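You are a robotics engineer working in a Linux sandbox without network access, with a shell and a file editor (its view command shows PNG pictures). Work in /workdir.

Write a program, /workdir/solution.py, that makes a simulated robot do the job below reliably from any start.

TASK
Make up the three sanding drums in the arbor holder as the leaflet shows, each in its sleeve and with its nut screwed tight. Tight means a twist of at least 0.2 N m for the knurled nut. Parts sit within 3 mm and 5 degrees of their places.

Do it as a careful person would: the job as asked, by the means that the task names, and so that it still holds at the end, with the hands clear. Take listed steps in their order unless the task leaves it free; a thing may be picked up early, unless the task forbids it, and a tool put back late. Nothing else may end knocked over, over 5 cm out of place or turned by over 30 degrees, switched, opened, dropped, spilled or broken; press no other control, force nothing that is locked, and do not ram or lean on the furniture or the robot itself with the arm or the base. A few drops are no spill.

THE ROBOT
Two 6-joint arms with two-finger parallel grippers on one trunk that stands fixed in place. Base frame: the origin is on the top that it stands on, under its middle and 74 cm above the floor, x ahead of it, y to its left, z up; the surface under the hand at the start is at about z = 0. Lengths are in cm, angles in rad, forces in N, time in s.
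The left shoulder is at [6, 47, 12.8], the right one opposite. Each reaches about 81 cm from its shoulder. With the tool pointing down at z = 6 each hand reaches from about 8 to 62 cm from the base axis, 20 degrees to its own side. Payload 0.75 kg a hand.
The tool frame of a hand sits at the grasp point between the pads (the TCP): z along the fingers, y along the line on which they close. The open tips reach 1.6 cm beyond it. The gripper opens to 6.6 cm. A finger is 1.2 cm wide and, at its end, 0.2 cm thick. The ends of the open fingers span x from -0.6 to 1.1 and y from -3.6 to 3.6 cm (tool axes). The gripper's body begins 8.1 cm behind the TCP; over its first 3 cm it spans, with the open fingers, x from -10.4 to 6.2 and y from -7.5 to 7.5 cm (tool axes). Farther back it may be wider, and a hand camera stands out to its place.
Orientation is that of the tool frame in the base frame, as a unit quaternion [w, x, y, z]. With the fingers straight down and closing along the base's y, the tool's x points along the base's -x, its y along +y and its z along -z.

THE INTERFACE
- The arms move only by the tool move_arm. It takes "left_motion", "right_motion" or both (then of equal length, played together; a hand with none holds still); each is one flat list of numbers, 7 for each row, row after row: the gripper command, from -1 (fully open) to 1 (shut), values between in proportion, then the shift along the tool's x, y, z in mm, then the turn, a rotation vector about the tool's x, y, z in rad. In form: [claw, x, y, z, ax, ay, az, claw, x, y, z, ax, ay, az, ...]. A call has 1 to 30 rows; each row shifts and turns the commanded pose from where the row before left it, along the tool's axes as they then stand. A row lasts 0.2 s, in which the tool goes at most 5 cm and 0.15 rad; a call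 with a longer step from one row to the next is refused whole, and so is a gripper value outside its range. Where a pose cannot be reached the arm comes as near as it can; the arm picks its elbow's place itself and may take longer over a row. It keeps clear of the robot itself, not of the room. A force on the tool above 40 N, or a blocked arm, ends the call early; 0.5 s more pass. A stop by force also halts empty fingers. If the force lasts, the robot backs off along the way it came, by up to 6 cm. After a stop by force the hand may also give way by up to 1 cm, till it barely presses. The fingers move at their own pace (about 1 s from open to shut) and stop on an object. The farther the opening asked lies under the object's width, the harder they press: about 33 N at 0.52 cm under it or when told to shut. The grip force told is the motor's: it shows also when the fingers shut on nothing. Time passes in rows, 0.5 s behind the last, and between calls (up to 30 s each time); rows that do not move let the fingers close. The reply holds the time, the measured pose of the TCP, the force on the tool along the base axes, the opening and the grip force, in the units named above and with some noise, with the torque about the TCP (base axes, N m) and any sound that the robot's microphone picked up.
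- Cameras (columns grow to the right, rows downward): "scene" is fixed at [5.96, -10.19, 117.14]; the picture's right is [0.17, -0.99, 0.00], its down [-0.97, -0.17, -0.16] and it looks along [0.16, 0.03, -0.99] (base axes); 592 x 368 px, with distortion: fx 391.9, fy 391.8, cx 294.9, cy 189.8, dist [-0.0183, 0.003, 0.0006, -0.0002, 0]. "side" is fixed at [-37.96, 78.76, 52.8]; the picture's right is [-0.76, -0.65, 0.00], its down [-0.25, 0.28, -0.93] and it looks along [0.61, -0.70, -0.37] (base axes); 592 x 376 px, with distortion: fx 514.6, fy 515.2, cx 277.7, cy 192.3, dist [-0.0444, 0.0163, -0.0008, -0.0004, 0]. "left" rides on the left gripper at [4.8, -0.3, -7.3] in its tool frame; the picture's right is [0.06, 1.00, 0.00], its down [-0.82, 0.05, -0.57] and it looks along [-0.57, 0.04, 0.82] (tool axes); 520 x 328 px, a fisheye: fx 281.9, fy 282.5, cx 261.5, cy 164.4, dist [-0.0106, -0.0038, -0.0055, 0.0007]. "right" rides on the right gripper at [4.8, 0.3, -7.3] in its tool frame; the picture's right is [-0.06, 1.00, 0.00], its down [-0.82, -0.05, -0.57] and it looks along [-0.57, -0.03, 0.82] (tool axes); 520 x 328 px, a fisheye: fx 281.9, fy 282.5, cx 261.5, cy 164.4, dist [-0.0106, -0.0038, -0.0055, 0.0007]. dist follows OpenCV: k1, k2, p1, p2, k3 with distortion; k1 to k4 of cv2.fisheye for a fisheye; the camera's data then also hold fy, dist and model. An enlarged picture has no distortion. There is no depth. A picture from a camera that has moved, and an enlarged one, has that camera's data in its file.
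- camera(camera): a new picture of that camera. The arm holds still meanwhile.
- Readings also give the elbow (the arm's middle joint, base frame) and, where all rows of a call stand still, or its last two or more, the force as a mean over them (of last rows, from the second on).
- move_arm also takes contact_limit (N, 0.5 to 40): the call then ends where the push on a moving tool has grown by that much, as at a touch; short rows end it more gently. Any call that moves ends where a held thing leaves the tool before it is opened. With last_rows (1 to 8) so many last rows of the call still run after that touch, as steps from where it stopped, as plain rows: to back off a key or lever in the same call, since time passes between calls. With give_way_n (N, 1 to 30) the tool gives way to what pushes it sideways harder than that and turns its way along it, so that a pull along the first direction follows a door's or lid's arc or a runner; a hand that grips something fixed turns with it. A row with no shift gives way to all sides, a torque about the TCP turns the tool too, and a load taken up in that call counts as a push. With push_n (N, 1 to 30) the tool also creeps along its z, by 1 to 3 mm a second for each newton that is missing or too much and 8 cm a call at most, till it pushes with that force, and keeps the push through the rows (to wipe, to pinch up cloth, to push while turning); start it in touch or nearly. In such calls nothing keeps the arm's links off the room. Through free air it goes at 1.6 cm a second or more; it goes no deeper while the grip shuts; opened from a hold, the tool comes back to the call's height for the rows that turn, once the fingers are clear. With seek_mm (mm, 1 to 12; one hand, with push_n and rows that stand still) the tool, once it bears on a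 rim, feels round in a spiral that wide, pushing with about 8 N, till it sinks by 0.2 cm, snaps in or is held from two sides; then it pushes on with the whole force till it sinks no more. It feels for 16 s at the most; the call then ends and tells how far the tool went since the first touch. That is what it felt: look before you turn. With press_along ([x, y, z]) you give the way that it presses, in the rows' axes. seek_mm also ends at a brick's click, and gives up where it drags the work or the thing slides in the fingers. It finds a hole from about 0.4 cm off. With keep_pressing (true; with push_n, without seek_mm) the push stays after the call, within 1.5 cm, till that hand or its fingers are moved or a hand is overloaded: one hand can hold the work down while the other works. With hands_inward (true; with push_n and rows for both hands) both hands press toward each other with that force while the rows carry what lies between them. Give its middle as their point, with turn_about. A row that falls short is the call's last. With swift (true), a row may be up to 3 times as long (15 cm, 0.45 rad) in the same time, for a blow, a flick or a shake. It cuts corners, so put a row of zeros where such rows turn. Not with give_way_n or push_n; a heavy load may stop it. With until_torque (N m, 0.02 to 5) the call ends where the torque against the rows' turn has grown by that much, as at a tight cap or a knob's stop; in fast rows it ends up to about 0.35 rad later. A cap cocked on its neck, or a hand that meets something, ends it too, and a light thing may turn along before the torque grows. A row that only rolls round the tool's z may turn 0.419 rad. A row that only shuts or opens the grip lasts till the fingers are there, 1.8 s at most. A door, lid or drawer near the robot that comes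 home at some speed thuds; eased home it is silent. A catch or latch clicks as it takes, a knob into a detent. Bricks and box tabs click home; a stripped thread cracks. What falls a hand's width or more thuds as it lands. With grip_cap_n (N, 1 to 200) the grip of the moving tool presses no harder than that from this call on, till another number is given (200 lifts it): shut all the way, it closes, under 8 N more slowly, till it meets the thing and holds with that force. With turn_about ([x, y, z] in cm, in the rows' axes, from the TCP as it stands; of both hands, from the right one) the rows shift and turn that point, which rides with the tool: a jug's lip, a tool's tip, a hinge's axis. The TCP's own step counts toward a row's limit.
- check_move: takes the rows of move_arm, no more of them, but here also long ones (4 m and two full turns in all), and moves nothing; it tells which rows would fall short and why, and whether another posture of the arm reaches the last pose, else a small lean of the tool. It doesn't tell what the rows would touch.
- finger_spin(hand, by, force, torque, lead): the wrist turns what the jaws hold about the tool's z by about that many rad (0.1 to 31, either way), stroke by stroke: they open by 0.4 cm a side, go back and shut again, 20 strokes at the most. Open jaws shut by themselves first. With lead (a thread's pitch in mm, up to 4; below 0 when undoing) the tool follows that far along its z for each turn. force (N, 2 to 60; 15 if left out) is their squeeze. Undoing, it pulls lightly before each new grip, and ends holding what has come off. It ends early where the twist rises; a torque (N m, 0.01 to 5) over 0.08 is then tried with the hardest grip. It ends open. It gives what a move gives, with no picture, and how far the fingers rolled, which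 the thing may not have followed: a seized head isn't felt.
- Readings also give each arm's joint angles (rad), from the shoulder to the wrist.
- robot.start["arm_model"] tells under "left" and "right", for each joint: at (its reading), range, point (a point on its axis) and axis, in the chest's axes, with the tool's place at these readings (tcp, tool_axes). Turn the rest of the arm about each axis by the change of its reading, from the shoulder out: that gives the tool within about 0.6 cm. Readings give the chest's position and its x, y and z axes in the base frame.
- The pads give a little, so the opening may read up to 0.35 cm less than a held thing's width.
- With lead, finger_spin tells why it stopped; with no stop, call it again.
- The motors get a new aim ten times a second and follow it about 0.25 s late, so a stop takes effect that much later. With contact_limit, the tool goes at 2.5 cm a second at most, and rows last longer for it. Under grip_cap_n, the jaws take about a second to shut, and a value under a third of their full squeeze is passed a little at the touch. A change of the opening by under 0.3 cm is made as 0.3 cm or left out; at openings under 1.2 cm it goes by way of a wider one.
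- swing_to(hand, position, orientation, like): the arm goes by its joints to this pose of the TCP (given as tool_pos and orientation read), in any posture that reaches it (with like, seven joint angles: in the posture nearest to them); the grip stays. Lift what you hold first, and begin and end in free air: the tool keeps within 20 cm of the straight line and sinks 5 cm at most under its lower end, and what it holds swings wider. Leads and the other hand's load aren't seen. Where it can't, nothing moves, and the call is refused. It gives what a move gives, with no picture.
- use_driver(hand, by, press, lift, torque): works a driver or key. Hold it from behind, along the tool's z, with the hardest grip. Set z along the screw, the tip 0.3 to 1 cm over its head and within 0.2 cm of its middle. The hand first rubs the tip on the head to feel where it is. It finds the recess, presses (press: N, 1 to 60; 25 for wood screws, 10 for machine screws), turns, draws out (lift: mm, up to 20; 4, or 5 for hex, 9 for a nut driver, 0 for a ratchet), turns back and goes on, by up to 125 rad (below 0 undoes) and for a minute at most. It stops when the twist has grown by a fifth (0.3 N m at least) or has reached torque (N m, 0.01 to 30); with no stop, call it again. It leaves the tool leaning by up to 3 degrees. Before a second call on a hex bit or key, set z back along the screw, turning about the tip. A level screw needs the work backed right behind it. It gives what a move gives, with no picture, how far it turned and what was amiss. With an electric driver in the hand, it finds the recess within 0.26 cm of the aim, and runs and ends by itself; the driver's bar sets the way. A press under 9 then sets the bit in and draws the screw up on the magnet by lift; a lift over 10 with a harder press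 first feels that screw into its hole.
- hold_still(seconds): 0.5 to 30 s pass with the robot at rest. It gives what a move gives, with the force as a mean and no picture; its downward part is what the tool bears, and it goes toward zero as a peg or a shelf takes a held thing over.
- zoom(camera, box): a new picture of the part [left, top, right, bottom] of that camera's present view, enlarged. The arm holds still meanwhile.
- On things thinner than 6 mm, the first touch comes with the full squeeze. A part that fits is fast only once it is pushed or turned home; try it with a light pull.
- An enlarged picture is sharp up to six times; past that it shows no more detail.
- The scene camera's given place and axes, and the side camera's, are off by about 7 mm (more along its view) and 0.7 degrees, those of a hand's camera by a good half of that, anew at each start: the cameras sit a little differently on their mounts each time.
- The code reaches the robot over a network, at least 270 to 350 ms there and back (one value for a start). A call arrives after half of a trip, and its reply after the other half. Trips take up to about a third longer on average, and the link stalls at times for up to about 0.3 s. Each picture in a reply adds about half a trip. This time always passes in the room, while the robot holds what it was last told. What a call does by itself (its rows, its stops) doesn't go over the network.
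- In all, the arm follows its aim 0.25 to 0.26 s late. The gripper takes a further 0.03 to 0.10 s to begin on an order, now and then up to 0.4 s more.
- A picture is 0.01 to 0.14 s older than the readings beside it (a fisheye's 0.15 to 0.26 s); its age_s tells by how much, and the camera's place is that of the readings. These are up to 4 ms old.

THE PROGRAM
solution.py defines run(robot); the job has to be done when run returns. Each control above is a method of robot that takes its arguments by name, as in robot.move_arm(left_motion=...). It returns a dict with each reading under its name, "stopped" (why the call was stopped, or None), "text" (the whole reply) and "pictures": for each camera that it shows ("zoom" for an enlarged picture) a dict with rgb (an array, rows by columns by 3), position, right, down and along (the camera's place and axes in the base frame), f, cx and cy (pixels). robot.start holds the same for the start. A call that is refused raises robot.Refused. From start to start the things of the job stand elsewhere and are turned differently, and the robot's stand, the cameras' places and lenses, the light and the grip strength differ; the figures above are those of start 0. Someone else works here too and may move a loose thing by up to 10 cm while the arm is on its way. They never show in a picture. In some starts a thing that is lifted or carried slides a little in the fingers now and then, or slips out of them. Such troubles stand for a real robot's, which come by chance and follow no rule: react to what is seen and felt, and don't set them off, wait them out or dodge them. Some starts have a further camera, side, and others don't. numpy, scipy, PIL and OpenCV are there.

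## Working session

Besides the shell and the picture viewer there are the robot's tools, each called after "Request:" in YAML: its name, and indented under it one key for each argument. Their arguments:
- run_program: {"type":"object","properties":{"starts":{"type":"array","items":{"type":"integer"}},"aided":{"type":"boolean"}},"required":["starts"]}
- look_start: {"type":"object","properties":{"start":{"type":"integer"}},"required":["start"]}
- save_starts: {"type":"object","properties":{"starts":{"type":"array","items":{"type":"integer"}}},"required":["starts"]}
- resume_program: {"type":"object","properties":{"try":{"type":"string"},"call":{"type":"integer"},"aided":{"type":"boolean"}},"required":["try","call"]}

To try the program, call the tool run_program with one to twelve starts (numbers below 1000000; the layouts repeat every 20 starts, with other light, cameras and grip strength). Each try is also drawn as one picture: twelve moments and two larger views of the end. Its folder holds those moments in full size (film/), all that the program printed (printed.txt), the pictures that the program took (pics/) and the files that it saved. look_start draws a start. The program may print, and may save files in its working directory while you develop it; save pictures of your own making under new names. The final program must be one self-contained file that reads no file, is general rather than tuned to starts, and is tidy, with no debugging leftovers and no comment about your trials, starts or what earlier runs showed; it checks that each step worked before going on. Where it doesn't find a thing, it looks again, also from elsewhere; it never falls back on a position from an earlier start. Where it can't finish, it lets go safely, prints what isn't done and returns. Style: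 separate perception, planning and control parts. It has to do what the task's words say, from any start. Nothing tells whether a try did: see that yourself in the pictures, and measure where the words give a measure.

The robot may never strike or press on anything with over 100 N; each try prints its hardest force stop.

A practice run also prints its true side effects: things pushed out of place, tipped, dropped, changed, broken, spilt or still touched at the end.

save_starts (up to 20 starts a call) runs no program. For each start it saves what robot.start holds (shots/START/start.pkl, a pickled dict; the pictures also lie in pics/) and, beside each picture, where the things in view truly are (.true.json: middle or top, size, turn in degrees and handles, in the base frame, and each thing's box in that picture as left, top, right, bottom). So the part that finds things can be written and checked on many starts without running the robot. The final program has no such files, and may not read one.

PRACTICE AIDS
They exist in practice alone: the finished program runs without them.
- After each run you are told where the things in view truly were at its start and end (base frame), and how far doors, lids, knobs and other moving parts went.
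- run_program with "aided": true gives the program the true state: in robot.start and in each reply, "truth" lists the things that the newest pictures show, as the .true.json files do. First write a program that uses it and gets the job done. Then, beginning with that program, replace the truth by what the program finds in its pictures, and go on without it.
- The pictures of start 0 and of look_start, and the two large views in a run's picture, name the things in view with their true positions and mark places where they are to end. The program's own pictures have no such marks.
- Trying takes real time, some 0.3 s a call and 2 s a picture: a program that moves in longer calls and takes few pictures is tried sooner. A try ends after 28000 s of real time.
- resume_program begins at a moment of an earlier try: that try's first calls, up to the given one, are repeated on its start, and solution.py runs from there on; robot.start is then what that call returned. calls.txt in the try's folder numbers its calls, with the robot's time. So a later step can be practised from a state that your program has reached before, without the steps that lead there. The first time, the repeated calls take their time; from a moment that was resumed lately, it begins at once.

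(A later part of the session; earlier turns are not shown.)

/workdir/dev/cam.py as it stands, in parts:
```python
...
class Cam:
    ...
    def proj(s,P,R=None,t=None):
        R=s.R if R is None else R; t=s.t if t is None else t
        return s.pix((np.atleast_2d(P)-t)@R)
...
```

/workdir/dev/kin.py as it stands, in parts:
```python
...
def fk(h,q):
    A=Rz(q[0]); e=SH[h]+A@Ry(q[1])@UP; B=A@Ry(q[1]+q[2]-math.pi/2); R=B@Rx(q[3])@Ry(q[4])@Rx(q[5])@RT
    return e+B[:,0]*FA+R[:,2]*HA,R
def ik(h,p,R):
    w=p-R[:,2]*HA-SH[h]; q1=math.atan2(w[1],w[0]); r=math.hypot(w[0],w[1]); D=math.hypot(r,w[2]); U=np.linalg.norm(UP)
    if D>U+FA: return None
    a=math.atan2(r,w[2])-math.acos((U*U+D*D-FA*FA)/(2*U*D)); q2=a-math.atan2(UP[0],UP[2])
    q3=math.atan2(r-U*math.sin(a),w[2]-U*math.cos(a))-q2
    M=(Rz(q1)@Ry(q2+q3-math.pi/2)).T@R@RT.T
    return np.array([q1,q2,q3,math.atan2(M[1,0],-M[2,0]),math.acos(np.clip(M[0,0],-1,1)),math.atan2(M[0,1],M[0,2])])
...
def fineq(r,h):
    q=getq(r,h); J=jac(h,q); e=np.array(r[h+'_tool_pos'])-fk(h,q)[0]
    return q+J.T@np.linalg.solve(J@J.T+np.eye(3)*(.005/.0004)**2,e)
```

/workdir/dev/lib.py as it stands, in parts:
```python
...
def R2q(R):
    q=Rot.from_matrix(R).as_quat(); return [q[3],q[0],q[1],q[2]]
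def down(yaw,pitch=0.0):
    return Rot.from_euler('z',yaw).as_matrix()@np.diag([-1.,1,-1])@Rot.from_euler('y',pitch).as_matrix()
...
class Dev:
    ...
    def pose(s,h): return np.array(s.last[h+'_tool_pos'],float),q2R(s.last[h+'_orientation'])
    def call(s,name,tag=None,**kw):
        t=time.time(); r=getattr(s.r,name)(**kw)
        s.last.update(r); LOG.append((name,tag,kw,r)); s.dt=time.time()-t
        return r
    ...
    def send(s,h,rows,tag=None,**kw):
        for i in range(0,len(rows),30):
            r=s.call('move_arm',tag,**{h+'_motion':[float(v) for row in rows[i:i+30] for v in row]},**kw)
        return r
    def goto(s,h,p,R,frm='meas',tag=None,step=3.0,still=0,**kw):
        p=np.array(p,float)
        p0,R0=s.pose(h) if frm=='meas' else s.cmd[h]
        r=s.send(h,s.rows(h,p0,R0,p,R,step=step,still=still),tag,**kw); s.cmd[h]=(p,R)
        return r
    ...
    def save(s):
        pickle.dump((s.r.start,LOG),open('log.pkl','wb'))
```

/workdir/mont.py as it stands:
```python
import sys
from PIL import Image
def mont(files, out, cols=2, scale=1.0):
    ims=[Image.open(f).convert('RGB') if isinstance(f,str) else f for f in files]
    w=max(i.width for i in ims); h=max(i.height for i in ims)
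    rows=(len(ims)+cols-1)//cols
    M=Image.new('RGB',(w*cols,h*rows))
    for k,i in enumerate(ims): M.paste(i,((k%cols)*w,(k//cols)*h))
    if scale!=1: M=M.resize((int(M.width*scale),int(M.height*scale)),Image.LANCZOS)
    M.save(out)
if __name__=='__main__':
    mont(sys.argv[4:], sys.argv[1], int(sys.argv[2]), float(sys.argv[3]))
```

```bash
cd /workdir; cat runs/006_start0/out.txt
```

```text
swing 3.8 [ 0.9  6.4 19.9  1.7  1.5 -4.5]
joint 0 step 2 [ 0.7  0.5  1.1  1.1  1.6  6.1 10.3 12.5 12.6 12.7 12.7 12.6 12.5  8.2  6.2  3.9  1.7  0.5  0.4 -1.9 -2.1 -2.  -2.  -2. ]
    range others [14.8  4.8  9.9  5.3  5.   9. ]
joint 1 step 4 [14.2 14.5 17.5 18.7 28.2 28.4 37.3 37.5 37.6 38.2 38.2 37.7 37.4 35.2 33.9 32.2 27.7 22.7 17.6 10.7 10.6 10.3 10.3 10.5]
    range others [ 1.1 27.9  2.2  3.5 12.4  2. ]
joint 2 step 4 [ 8.   7.5  8.3 17.5 24.  29.5 31.3 36.5 36.8 36.6 36.8 34.7 31.7 27.7 24.9 20.5  7.4  7.2  5.3  1.3  1.1  1.5  1.1  2. ]
    range others [ 1.2  1.9 35.7  4.4 10.2  0. ]
joint 3 step 2 [ 0.1  4.8  4.9  4.9  4.9  9.  11.8 11.9 12.  12.  12.  10.3 10.3 10.3 10.2 -0.1 -1.8 -1.8 -1.8 -2.  -2.8 -3.  -3.   0.3]
    range others [ 1.1  1.1  6.3 15.   7.2  4. ]
joint 4 step 2 [ 2.4  2.6  2.3  4.2  4.5  4.5  9.2  9.4  9.4  9.4  8.9  8.3  4.2  3.9  3.9  3.8  3.7  0.4 -0.4 -0.5 -2.9 -2.9 -2.9 -2.7]
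    range others [ 0.9  1.5  3.2  2.4 12.3  0. ]
joint 5 step 4 [  0.5   4.5   5.5  11.5  12.5  12.5  26.5  28.5  28.5  28.5  25.5  25.5  16.5  14.5  14.5   2.5   2.5   0.5   0.5 -13.5 -13.5 -13.5  -8.5  -4.5]
    range others [ 0.8  1.2  2.8  4.8  8.7 42. ]
z 19 3 [-0.6 24.4 21.8  3.  -2.9 -4.5] [-1.  24.1 19.5  2.8 -1.  -4.5] [-1.1 22.5 17.7  3.2 -1.  -2.5]
z 16 3 [-0.4 11.7  6.6  3.1  0.4 -4.5] [-0.6 10.6 14.2  3.  -4.6 -4.5] [-0.9 10.4 15.5  3.3 -4.2 -2.5]
z 13.5 3 [-0.9  3.1  4.2  2.8  1.8 -4.5] [-0.7  4.2  6.9  2.9 -2.2 -2.5] [-1.2  4.9  8.2  3.1 -3.  -2.5]
z 16 3 [-1.  21.6 17.6  3.2 -2.3 -2.5] [-1.6 20.6 14.2  3.   0.8 -2.5] [-1.7 19.5 13.1  2.9  0.6 -2.5]
z 19 1 [-1.6 29.6 15.1  3.  -0.8 -2.5] [-1.6 28.9 13.3  3.  -0.2 -2.5] [-1.  28.4 10.3  3.3  0.7 -2.5]
z 16 1 [-0.9 17.2 -4.9  3.3  6.7 -2.5] [-1.3 17.  -3.6  3.1  6.3 -1.5] [-0.8 17.3 -2.3  1.9  5.6 -1.5]
z 13.5 1 [-0.1 10.1 -5.   2.2  5.5 -1.5] [-0.2 10.9 -4.2  2.1  4.9 -1.5] [-0.5 11.8 -2.9  2.   5.  -1.5]
z 16 1 [-0.3 27.1 21.   2.1 -3.  -1.5] [-0.8 26.2 18.8  1.9 -0.7 -1.5] [-0.4 25.5 17.1  2.  -1.1 -1.5]
z 19 0.3 [-1.  29.  18.   1.8 -0.5 -1.5] [-0.8 27.8 16.7  1.9 -0.6 -1.5] [-0.8 26.9 14.1  1.9  0.3 -1.5]
z 16 0.3 [-0.4 15.4 -7.2  2.1  7.7 -1.5] [-0.6 15.9 -3.5  2.   5.9 -1.5] [-0.7 15.4 -1.1  1.9  4.5 -1.5]
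z 13.5 0.3 [ 0.1  9.9 -4.7  2.3  5.  -1.5] [-0.2 10.2 -3.8  2.2  4.5 -1.5] [-0.6 10.9 -1.7  2.   4.3 -1.5]
z 16 0.3 [-1.1 27.3 20.4  1.7 -1.6 -1.5] [-1.  26.  19.4  1.8 -1.2 -1.5] [-1.3 24.6 17.3  1.6 -1.  -1.5]
small swing 1.0 [-1.1 25.7 17.5  1.7 -0.4 -1.5]
above [22.55, -0.3, 7.89] [ 6.2  6.  27.6 -1.8 -5.4 11.7] [-1.7, 5.8, -0.5]
touch [22.59, -0.54, 4.42] stopped in row 13 (left hand): the force on the tool changed by as much as was asked; the commanded pose now lies on the row's line, as far along as the tool got [-1.9, 3.1, -0.1]
clock: 250.9
left_tool_pos: [22.59, -0.54, 4.42]
left_orientation: [-0.008, 0.566, 0.824, 0.005]
left_contact_force: [-1.9, 3.1, -0.1]
left_wrist_torque: [-0.02, -0.06, 0.0]
left_finger_gap: 0.0
left_
still [22.55, -0.38, 4.43] [-1.9, 4.1, -0.3]
up 3 [22.5, -0.35, 6.26] [0.3, 0.0, -2.3]
push5 [22.69, -0.85, 4.43] None [-1.0, 2.2, 4.4]
clock: 259.0
left_tool_pos: [22.69, -0.85, 4.43]
left_orientation: [-0.003, 0.566, 0.825, 0.003]
left_contact_force: [-1.0, 2.2, 4.4]
left_mean force: [0.48, -1.04, 3.32]
left_wrist_torque: [-0.07, -0 nger_gap: 6.59
right_grip_force: 0.0
right_joint angles: [0.201, -0.386, 0.0, 1.918, 0.0, 1.607, 0.197]
right_elbow: [0.4, -48.11, 42.8]
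left joints allow a turn about the tool's z of: [2.967, -2.967]
chest position: [0.0, -0.01, 12.79]
chest axes: [[1.0, 0.0, 0.0], [0.0, 1.0, 0.0], [0.0, 0.0, 1.0]]
push15 [22.69, -0.84, 4.43] None [-0.3, 2.4, 16.4]
still [22.69, -0.84, 4.43] [-1.0, 3.1, 16.5]
down 3mm [22.69, -0.84, 4.43] [-2.1, 7.2, 18.1] None
down 3mm [22.69, -0.84, 4.43] [-2.4, 7.5, 21.9] None
down 3mm [22.7, -0.83, 4.42] [-2.4, 9.4, 25.9] None
down 3mm [22.7, -0.83, 4.42] [-2.8, 11.1, 28.0] None
down 3mm [22.7, -0.83, 4.42] [-2.8, 12.5, 32.4] None
down 3mm [22.7, -0.83, 4.42] [-4.0, 13.9, 34.6] None
up 5mm [22.69, -0.83, 4.42] [-3.7, 10.1, 29.6]
up 5mm [22.69, -0.83, 4.43] [-2.4, 9.8, 23.5]
up 5mm [22.69, -0.83, 4.43] [-3.2, 12.0, 19.1]
up 5mm [22.69, -0.83, 4.43] [-2.0, 6.9, 11.7]
up 5mm [22.69, -0.84, 4.43] [-1.9, 4.8, 7.6]
up 5mm [22.69, -0.84, 4.43] [-1.3, 4.2, 2.4]
up 5mm [22.57, -0.53, 4.46] [-2.2, 5.1, -0.5]
up 5mm [22.56, -0.49, 4.59] [-1.1, 3.3, -0.5]
up 5mm [22.5, -0.39, 4.77] [-0.1, 1.3, -1.3]
up 5mm [22.46, -0.3, 4.93] [-0.7, 1.4, -2.0]
```

```bash
cd /workdir; cat > dev/e4.py <<'EOF'
OFF={'left':np.radians([0.94,-0.64,0.4,-3.49,1.19,0.05]),'right':np.radians([0.08,0.12,-0.05,-0.04,-2.77,1.17])}
SHIFT={'left':np.array([-.78,-.38,.12]),'right':np.array([.89,-.03,.09])}
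def run(robot):
    from PIL import Image
    d=Dev(robot); f=open('out.txt','w')
    np.set_printoptions(precision=2,suppress=True,linewidth=170)
    def P(*a): print(*a,file=f,flush=True)
    def true(h):
        p,R=fk(h,fineq(d.last,h)+OFF[h]); return p-SHIFT[h],R
    def aim(h,p,R): return fk(h,ik(h,np.array(p)+SHIFT[h],R)-OFF[h]-[0,.02,.008,0,0,0])
    def swing(h,p,R):
        p,R=aim(h,p,R); d.call('swing_to',hand=h,position=list(map(float,p)),orientation=list(map(float,R2q(R))),like=d.last[h+'_joint angles']); d.cmd[h]=(p,R)
    def go(h,p,R,n=0,step=3):
        d.goto(h,*aim(h,p,R),frm='cmd',step=step)
        for i in range(n):
            e=np.array(p)-true(h)[0]; d.goto(h,d.cmd[h][0]+e*.7,d.cmd[h][1],frm='cmd')
        P(h,p,true(h)[0],d.last['stopped'])
    def zoom(cam,pt,rad,name):
        c=Cam(d.call('camera',camera=cam)['pictures'][cam]); u=c.proj(np.array(pt,float))[0]; r=rad/np.linalg.norm(pt-c.t)*c.fx
        Image.fromarray(c.rgb).save(name+'_f.png')
        r=d.call('zoom',tag=name,camera=cam,box=[float(u[0]-r),float(u[1]-r),float(u[0]+r),float(u[1]+r)]); Image.fromarray(r['pictures']['zoom']['rgb']).save(name+'.png')
    def grip(h,g,**kw):
        d.grip[h]=g; r=d.send(h,[[g,0,0,0,0,0,0]],**kw); P('grip',r[h+'_finger_gap'],r[h+'_grip_force'])
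    def own(h,name,z=2,rad=3.5):
        p,R=d.pose(h); zoom(h,p+R@[0.5,0,z],rad,name)
    h='left'; R=down(-1.3)
    swing(h,[12,14,16],R); swing('right',[28,-35,22],down(0))
    own(h,'fingers',0,4.2); grip(h,1); own(h,'shut',0,3); grip(h,0)
    go(h,[10.5,12,13],R,2); own(h,'over_arbor',7,4); go(h,[10.5,12,7],R,2,1); grip(h,1); own(h,'arbor0'); go(h,[10.5,12,16],R,0,1); own(h,'arbor1')
    go(h,[22,8,20],down(-1.57))
    Rr=down(1.57,-1.2)
    swing('right',[22,-10,20],down(1.57,-.6)); go('right',[22,-1,14],Rr,1)
    P('R',Rr[:,2],Rr[:,0])
    zoom('right',np.array([22,8,15]),3,'tip1'); zoom('right',np.array([22,8,19]),8,'all1'); zoom('side',np.array([22,8,22]),14,'side1')
    go(h,[22,8,20],down(0)); zoom('right',np.array([22,8,15]),3,'tip2'); zoom('right',np.array([22,8,19]),8,'all2'); zoom('side',np.array([22,8,22]),14,'side2')
    go(h,[22,8,20],down(-1.57,-.5)); zoom('right',np.array([22,5.5,15]),3,'tip3')
    go(h,[22,8,20],down(-2.57)); zoom('side',np.array([22,8,22]),14,'side3')
    go(h,[22,8,20],down(-.9)); zoom('side',np.array([22,8,22]),14,'side4')
    go('right',[22,-20,22],down(1.57,-.6))
    go(h,[12,20,18],R); zoom(h,np.array([10.5,12,2.6]),2.5,'rackhole')
    h='right'
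    for name,pt,yaw in (('nut',[19,-26.4,1.4],.8),('sleeve',[25.6,-42.7,5],.2),('lsleeve',[.7,-31.4,5],1.8)):
        R=down(yaw); go(h,[pt[0],pt[1],18],R); go(h,[pt[0],pt[1],pt[2]+3.5],R,2); own(h,name,3.5,3)
        Rp=down(yaw,-.7); go(h,np.array(pt)+R[:,0]*2+[0,0,3.5],Rp,1); own(h,name+'_side',3.5,3.5); go(h,[pt[0],pt[1],18],R)
    h='left'
    d.save()
EOF
cat dev/lib.py dev/kin.py dev/cam.py dev/e4.py > solution.py
```

```text
(no output)
```

Request:
run_program:
  starts: [0]

```text
start 0: the program crashed; ended at 14 s after 13 calls; force stops 0; side effects: none; picture: runs/007_start0/film.png
truly, at the start (base frame, cm): arbor middle [10.5, 12.0, 5.0], turned -90.0 degrees; small rubber drum middle [25.3, 27.2, 2.7], turned 121.0 degrees; small sanding sleeve middle [31.2, -18.9, 2.5], turned 125.0 degrees; arbor middle [10.5, 6.5, 5.0], turned -73.0 degrees; medium rubber drum middle [31.8, 15.5, 2.7], turned -100.0 degrees; medium sanding sleeve middle [25.6, -42.7, 2.5], turned -9.0 degrees; arbor middle [10.5, 1.0, 5.0], turned -56.0 degrees; large rubber drum middle [32.5, 2.4, 2.7], turned 78.0 degrees; large sanding sleeve middle [0.7, -31.4, 2.5], turned 122.0 degrees; knurled nut middle [3.7, 14.9, 0.7], turned -139.0 degrees; knurled nut middle [36.1, -12.2, 0.7], turned 58.0 degrees; knurled nut middle [19.0, -26.4, 0.7], turned 21.0 degrees
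truly, at the end (base frame, cm): arbor middle [10.5, 12.0, 5.0], turned -90.0 degrees; small rubber drum middle [25.3, 27.2, 2.7], turned 121.0 degrees; small sanding sleeve middle [31.2, -18.9, 2.5], turned 125.0 degrees; arbor middle [10.5, 6.5, 5.0], turned -73.0 degrees; medium rubber drum middle [31.8, 15.5, 2.7], turned -100.0 degrees; medium sanding sleeve middle [25.6, -42.7, 2.5], turned -9.0 degrees; arbor middle [10.5, 1.0, 5.0], turned -56.0 degrees; large rubber drum middle [32.5, 2.4, 2.7], turned 78.0 degrees; large sanding sleeve middle [0.7, -31.4, 2.5], turned 122.0 degrees; knurled nut middle [3.7, 14.9, 0.7], turned -139.0 degrees; knurled nut middle [36.1, -12.2, 0.7], turned 58.0 degrees; knurled nut middle [19.0, -26.4, 0.7], turned 21.0 degrees; leaflet middle [50.5, -1.2, 13.3], turned -92.0 degrees
Traceback (most recent call last):
  File "solution.py", line 131, in run
    go(h,[10.5,12,13],R,2); own(h,'over_arbor',7,4); go(h,[10.5,12,7],R,2,1); grip(h,1); own(h,'arbor0'); go(h,[10.5,12,16],R,0,1); own(h,'arbor1')
                            ~~~^^^^^^^^^^^^^^^^^^^^
  File "solution.py", line 127, in own
    p,R=d.pose(h); zoom(h,p+R@[0.5,0,z],rad,name)
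                   ~~~~^^^^^^^^^^^^^^^^^^^^^^^^^^
  File "solution.py", line 123, in zoom
    r=d.call('zoom',tag=name,camera=cam,box=[float(u[0]-r),float(u[1]-r),float(u[0]+r),float(u[1]+r)]); Image.fromarray(r['pictures']['zoom']['rgb']).save(name+'.png')
  File "solution.py", line 16, in call
    t=time.time(); r=getattr(s.r,name)(**kw)
                     ~~~~~~~~~~~~~~~~~^^^^^^
Refused: -0.697583752536957 is not a number from 0 to 328
```

```bash
cd /workdir; cat runs/007_start0/out.txt; ls runs/007_start0
```

```text
grip 0.0 25.9
grip 3.3 0.1
left [10.5, 12, 13] [10.48 11.91 13.06] None
calls.txt
film
film.png
fingers.png
fingers_f.png
out.txt
over_arbor_f.png
pics
printed.txt
shut.png
shut_f.png
solution.py
```

```bash
cd /workdir; python3 - <<'EOF'
s=open('dev/e4.py').read()
s=s.replace("        Image.fromarray(c.rgb)","        Hh,Ww=c.rgb.shape[:2]; r=min(r,Hh/2-1); u=np.clip(u,r+.1,[Ww-r-.1,Hh-r-.1])\n        Image.fromarray(c.rgb)")
open('dev/e4.py','w').write(s)
EOF
cat dev/lib.py dev/kin.py dev/cam.py dev/e4.py > solution.py
```

```text
(no output)
```

Request:
run_program:
  starts: [0]
  aided: true

```text
start 0: the program ran to its end; ended at 104 s after 85 calls; force stops 0; side effects: drum arbor0 is still touched; picture: runs/008_start0/film.png
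truly, at the start (base frame, cm): arbor middle [10.5, 12.0, 5.0], turned -90.0 degrees; small rubber drum middle [25.3, 27.2, 2.7], turned 121.0 degrees; small sanding sleeve middle [31.2, -18.9, 2.5], turned 125.0 degrees; arbor middle [10.5, 6.5, 5.0], turned -73.0 degrees; medium rubber drum middle [31.8, 15.5, 2.7], turned -100.0 degrees; medium sanding sleeve middle [25.6, -42.7, 2.5], turned -9.0 degrees; arbor middle [10.5, 1.0, 5.0], turned -56.0 degrees; large rubber drum middle [32.5, 2.4, 2.7], turned 78.0 degrees; large sanding sleeve middle [0.7, -31.4, 2.5], turned 122.0 degrees; knurled nut middle [3.7, 14.9, 0.7], turned -139.0 degrees; knurled nut middle [36.1, -12.2, 0.7], turned 58.0 degrees; knurled nut middle [19.0, -26.4, 0.7], turned 21.0 degrees
truly, at the end (base frame, cm): arbor middle [12.0, 20.0, 16.2], turned -89.0 degrees; small rubber drum middle [25.3, 27.2, 2.7], turned 121.0 degrees; small sanding sleeve middle [31.2, -18.9, 2.5], turned 125.0 degrees; arbor middle [10.5, 6.5, 5.0], turned -73.0 degrees; medium rubber drum middle [31.8, 15.5, 2.7], turned -100.0 degrees; medium sanding sleeve middle [25.6, -42.7, 2.5], turned -9.0 degrees; arbor middle [10.5, 1.0, 5.0], turned -56.0 degrees; large rubber drum middle [32.5, 2.4, 2.7], turned 78.0 degrees; large sanding sleeve middle [0.7, -31.4, 2.5], turned 122.0 degrees; knurled nut middle [3.7, 14.9, 0.7], turned -139.0 degrees; knurled nut middle [36.1, -12.2, 0.7], turned 58.0 degrees; knurled nut middle [19.0, -26.4, 0.7], turned 21.0 degrees; leaflet middle [50.5, -1.2, 13.3], turned -92.0 degrees
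```

```bash
cd /workdir; cd runs/008_start0; cat out.txt; python3 ../../mont.py /tmp/a.png 4 .9 fingers.png shut.png over_arbor.png arbor0.png arbor1.png tip1.png tip2.png tip3.png all1.png all2.png rackhole.png arbor1_f.png
```

```text
grip 0.0 25.9
grip 3.3 0.1
left [10.5, 12, 13] [10.46 11.95 13.02] None
left [10.5, 12, 7] [10.5  11.95  6.99] None
grip 0.66 33.1
left [10.5, 12, 16] [10.34 12.18 15.61] None
left [22, 8, 20] [21.79  8.27 20.39] None
right [22, -1, 14] [22.11 -0.99 14.3 ] None
R [ 0.    0.93 -0.36] [-0.   -0.36 -0.93]
left [22, 8, 20] [22.03  7.92 20.44] None
left [22, 8, 20] [21.95  7.98 20.03] None
left [22, 8, 20] [22.07  8.28 20.17] None
left [22, 8, 20] [22.09  8.27 20.22] None
right [22, -20, 22] [ 21.41 -19.86  21.6 ] None
left [12, 20, 18] [12.21 19.91 18.31] None
right [19, -26.4, 18] [ 19.07 -26.67  18.2 ] None
right [19, -26.4, 4.9] [ 19.01 -26.23   4.94] None
right [ 17.61 -27.83   4.9 ] [ 17.64 -27.77   5.07] None
right [19, -26.4, 18] [ 18.69 -26.69  18.  ] None
right [25.6, -42.7, 18] [ 25.3  -42.31  18.2 ] None
right [25.6, -42.7, 8.5] [ 25.62 -42.72   8.46] None
right [ 23.64 -43.1    8.5 ] [ 23.65 -43.05   8.71] None
right [25.6, -42.7, 18] [ 25.18 -42.64  18.  ] None
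right [0.7, -31.4, 18] [  0.79 -31.73  17.83] None
right [0.7, -31.4, 8.5] [  0.61 -31.31   8.51] None
right [  1.15 -33.35   8.5 ] [  1.33 -32.69   8.88] None
right [0.7, -31.4, 18] [  0.67 -29.58  17.73] None
```

View /tmp/a.png

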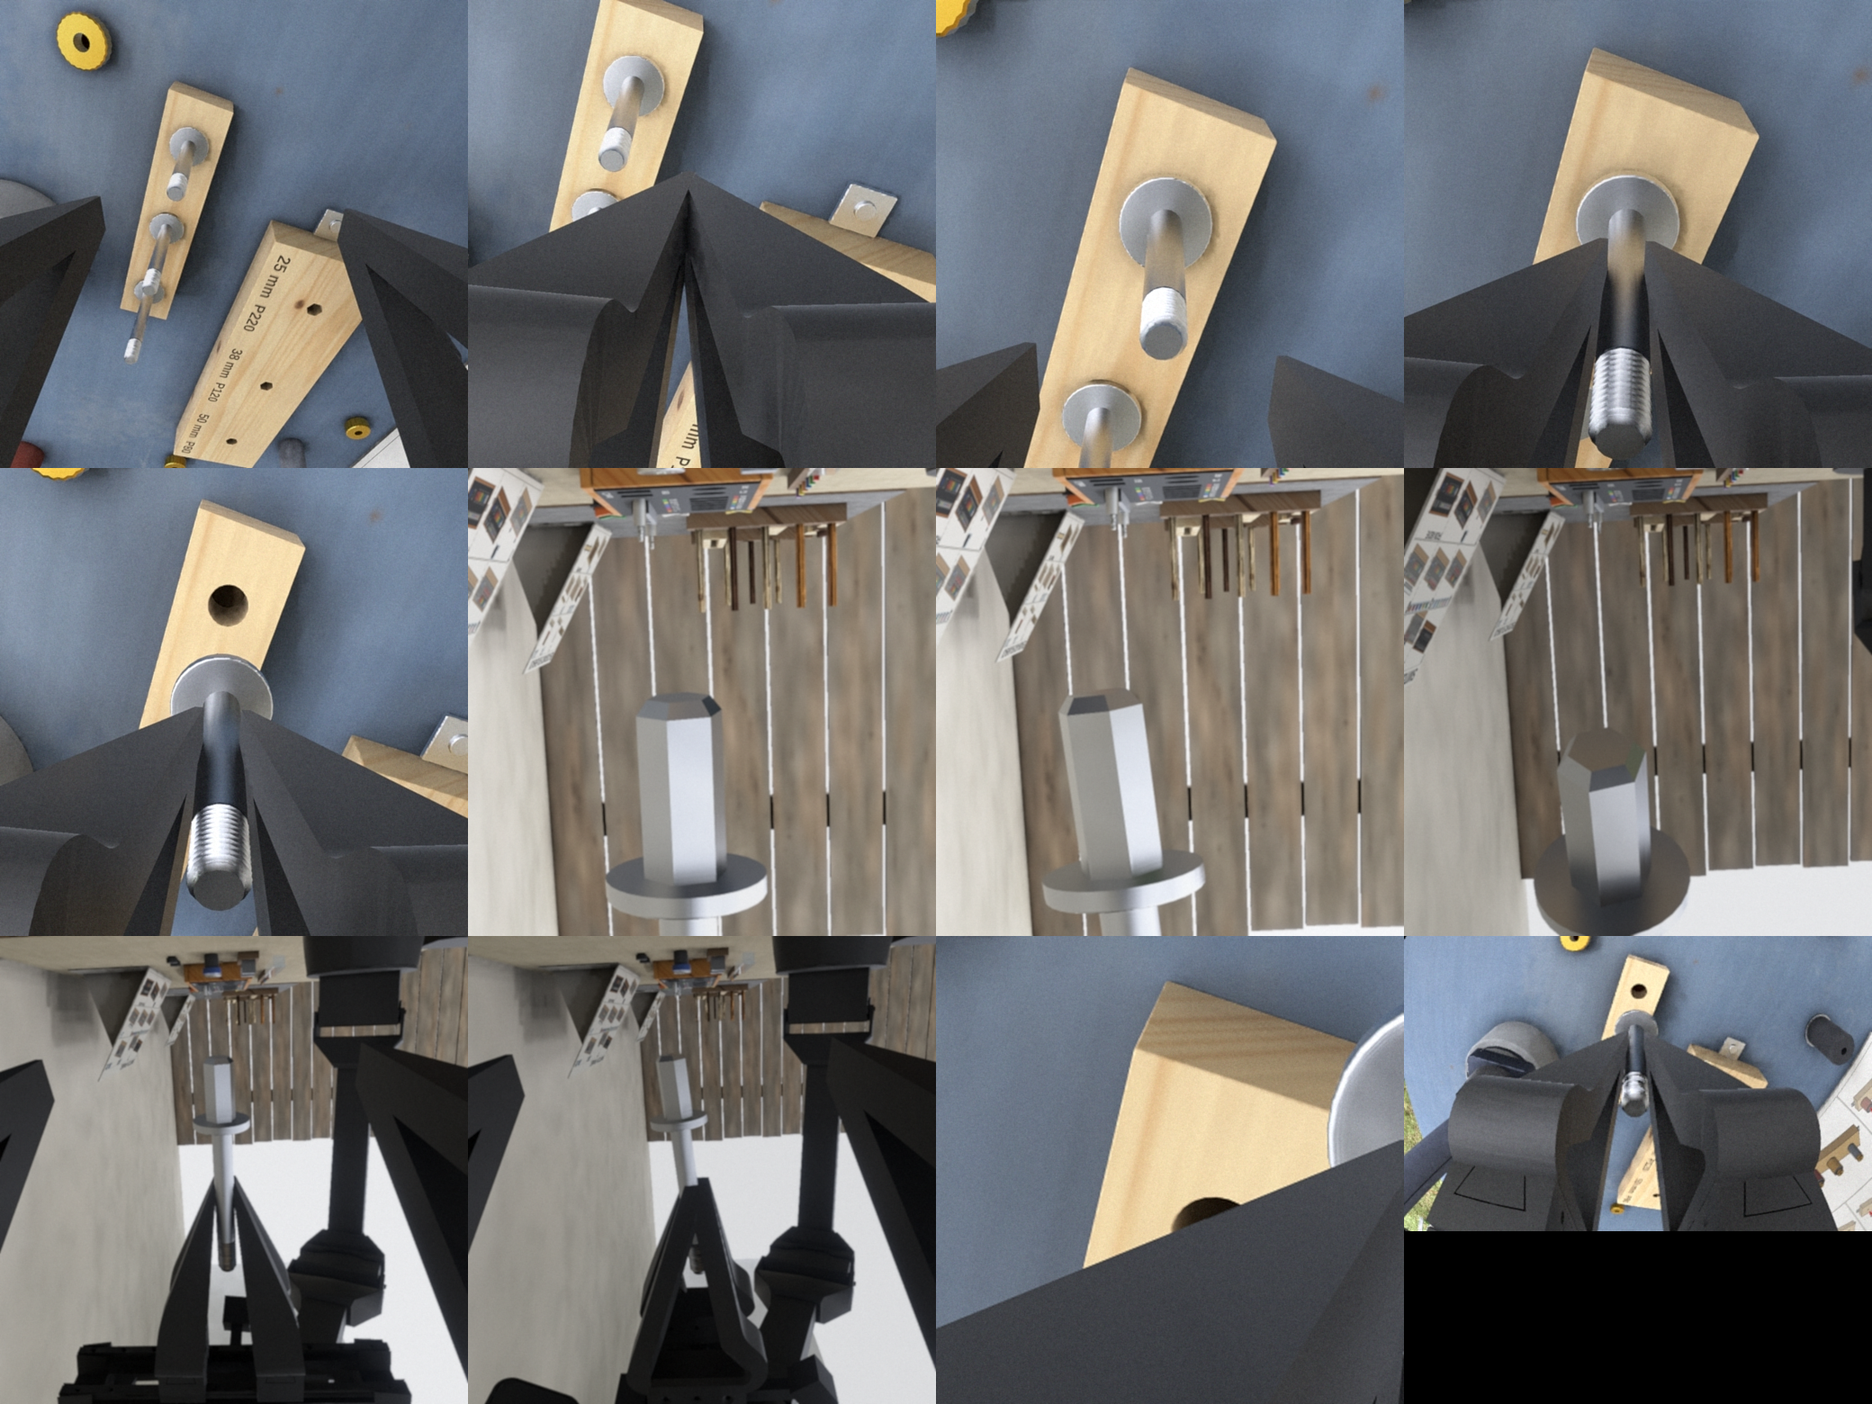

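```bash
cd /workdir/runs/008_start0; python3 ../../mont.py /tmp/a.png 4 .85 nut.png nut_side.png sleeve.png sleeve_side.png lsleeve.png lsleeve_side.png side1.png side2.png side3.png side4.png nut_f.png sleeve_f.png
```

```text
(no output)
```

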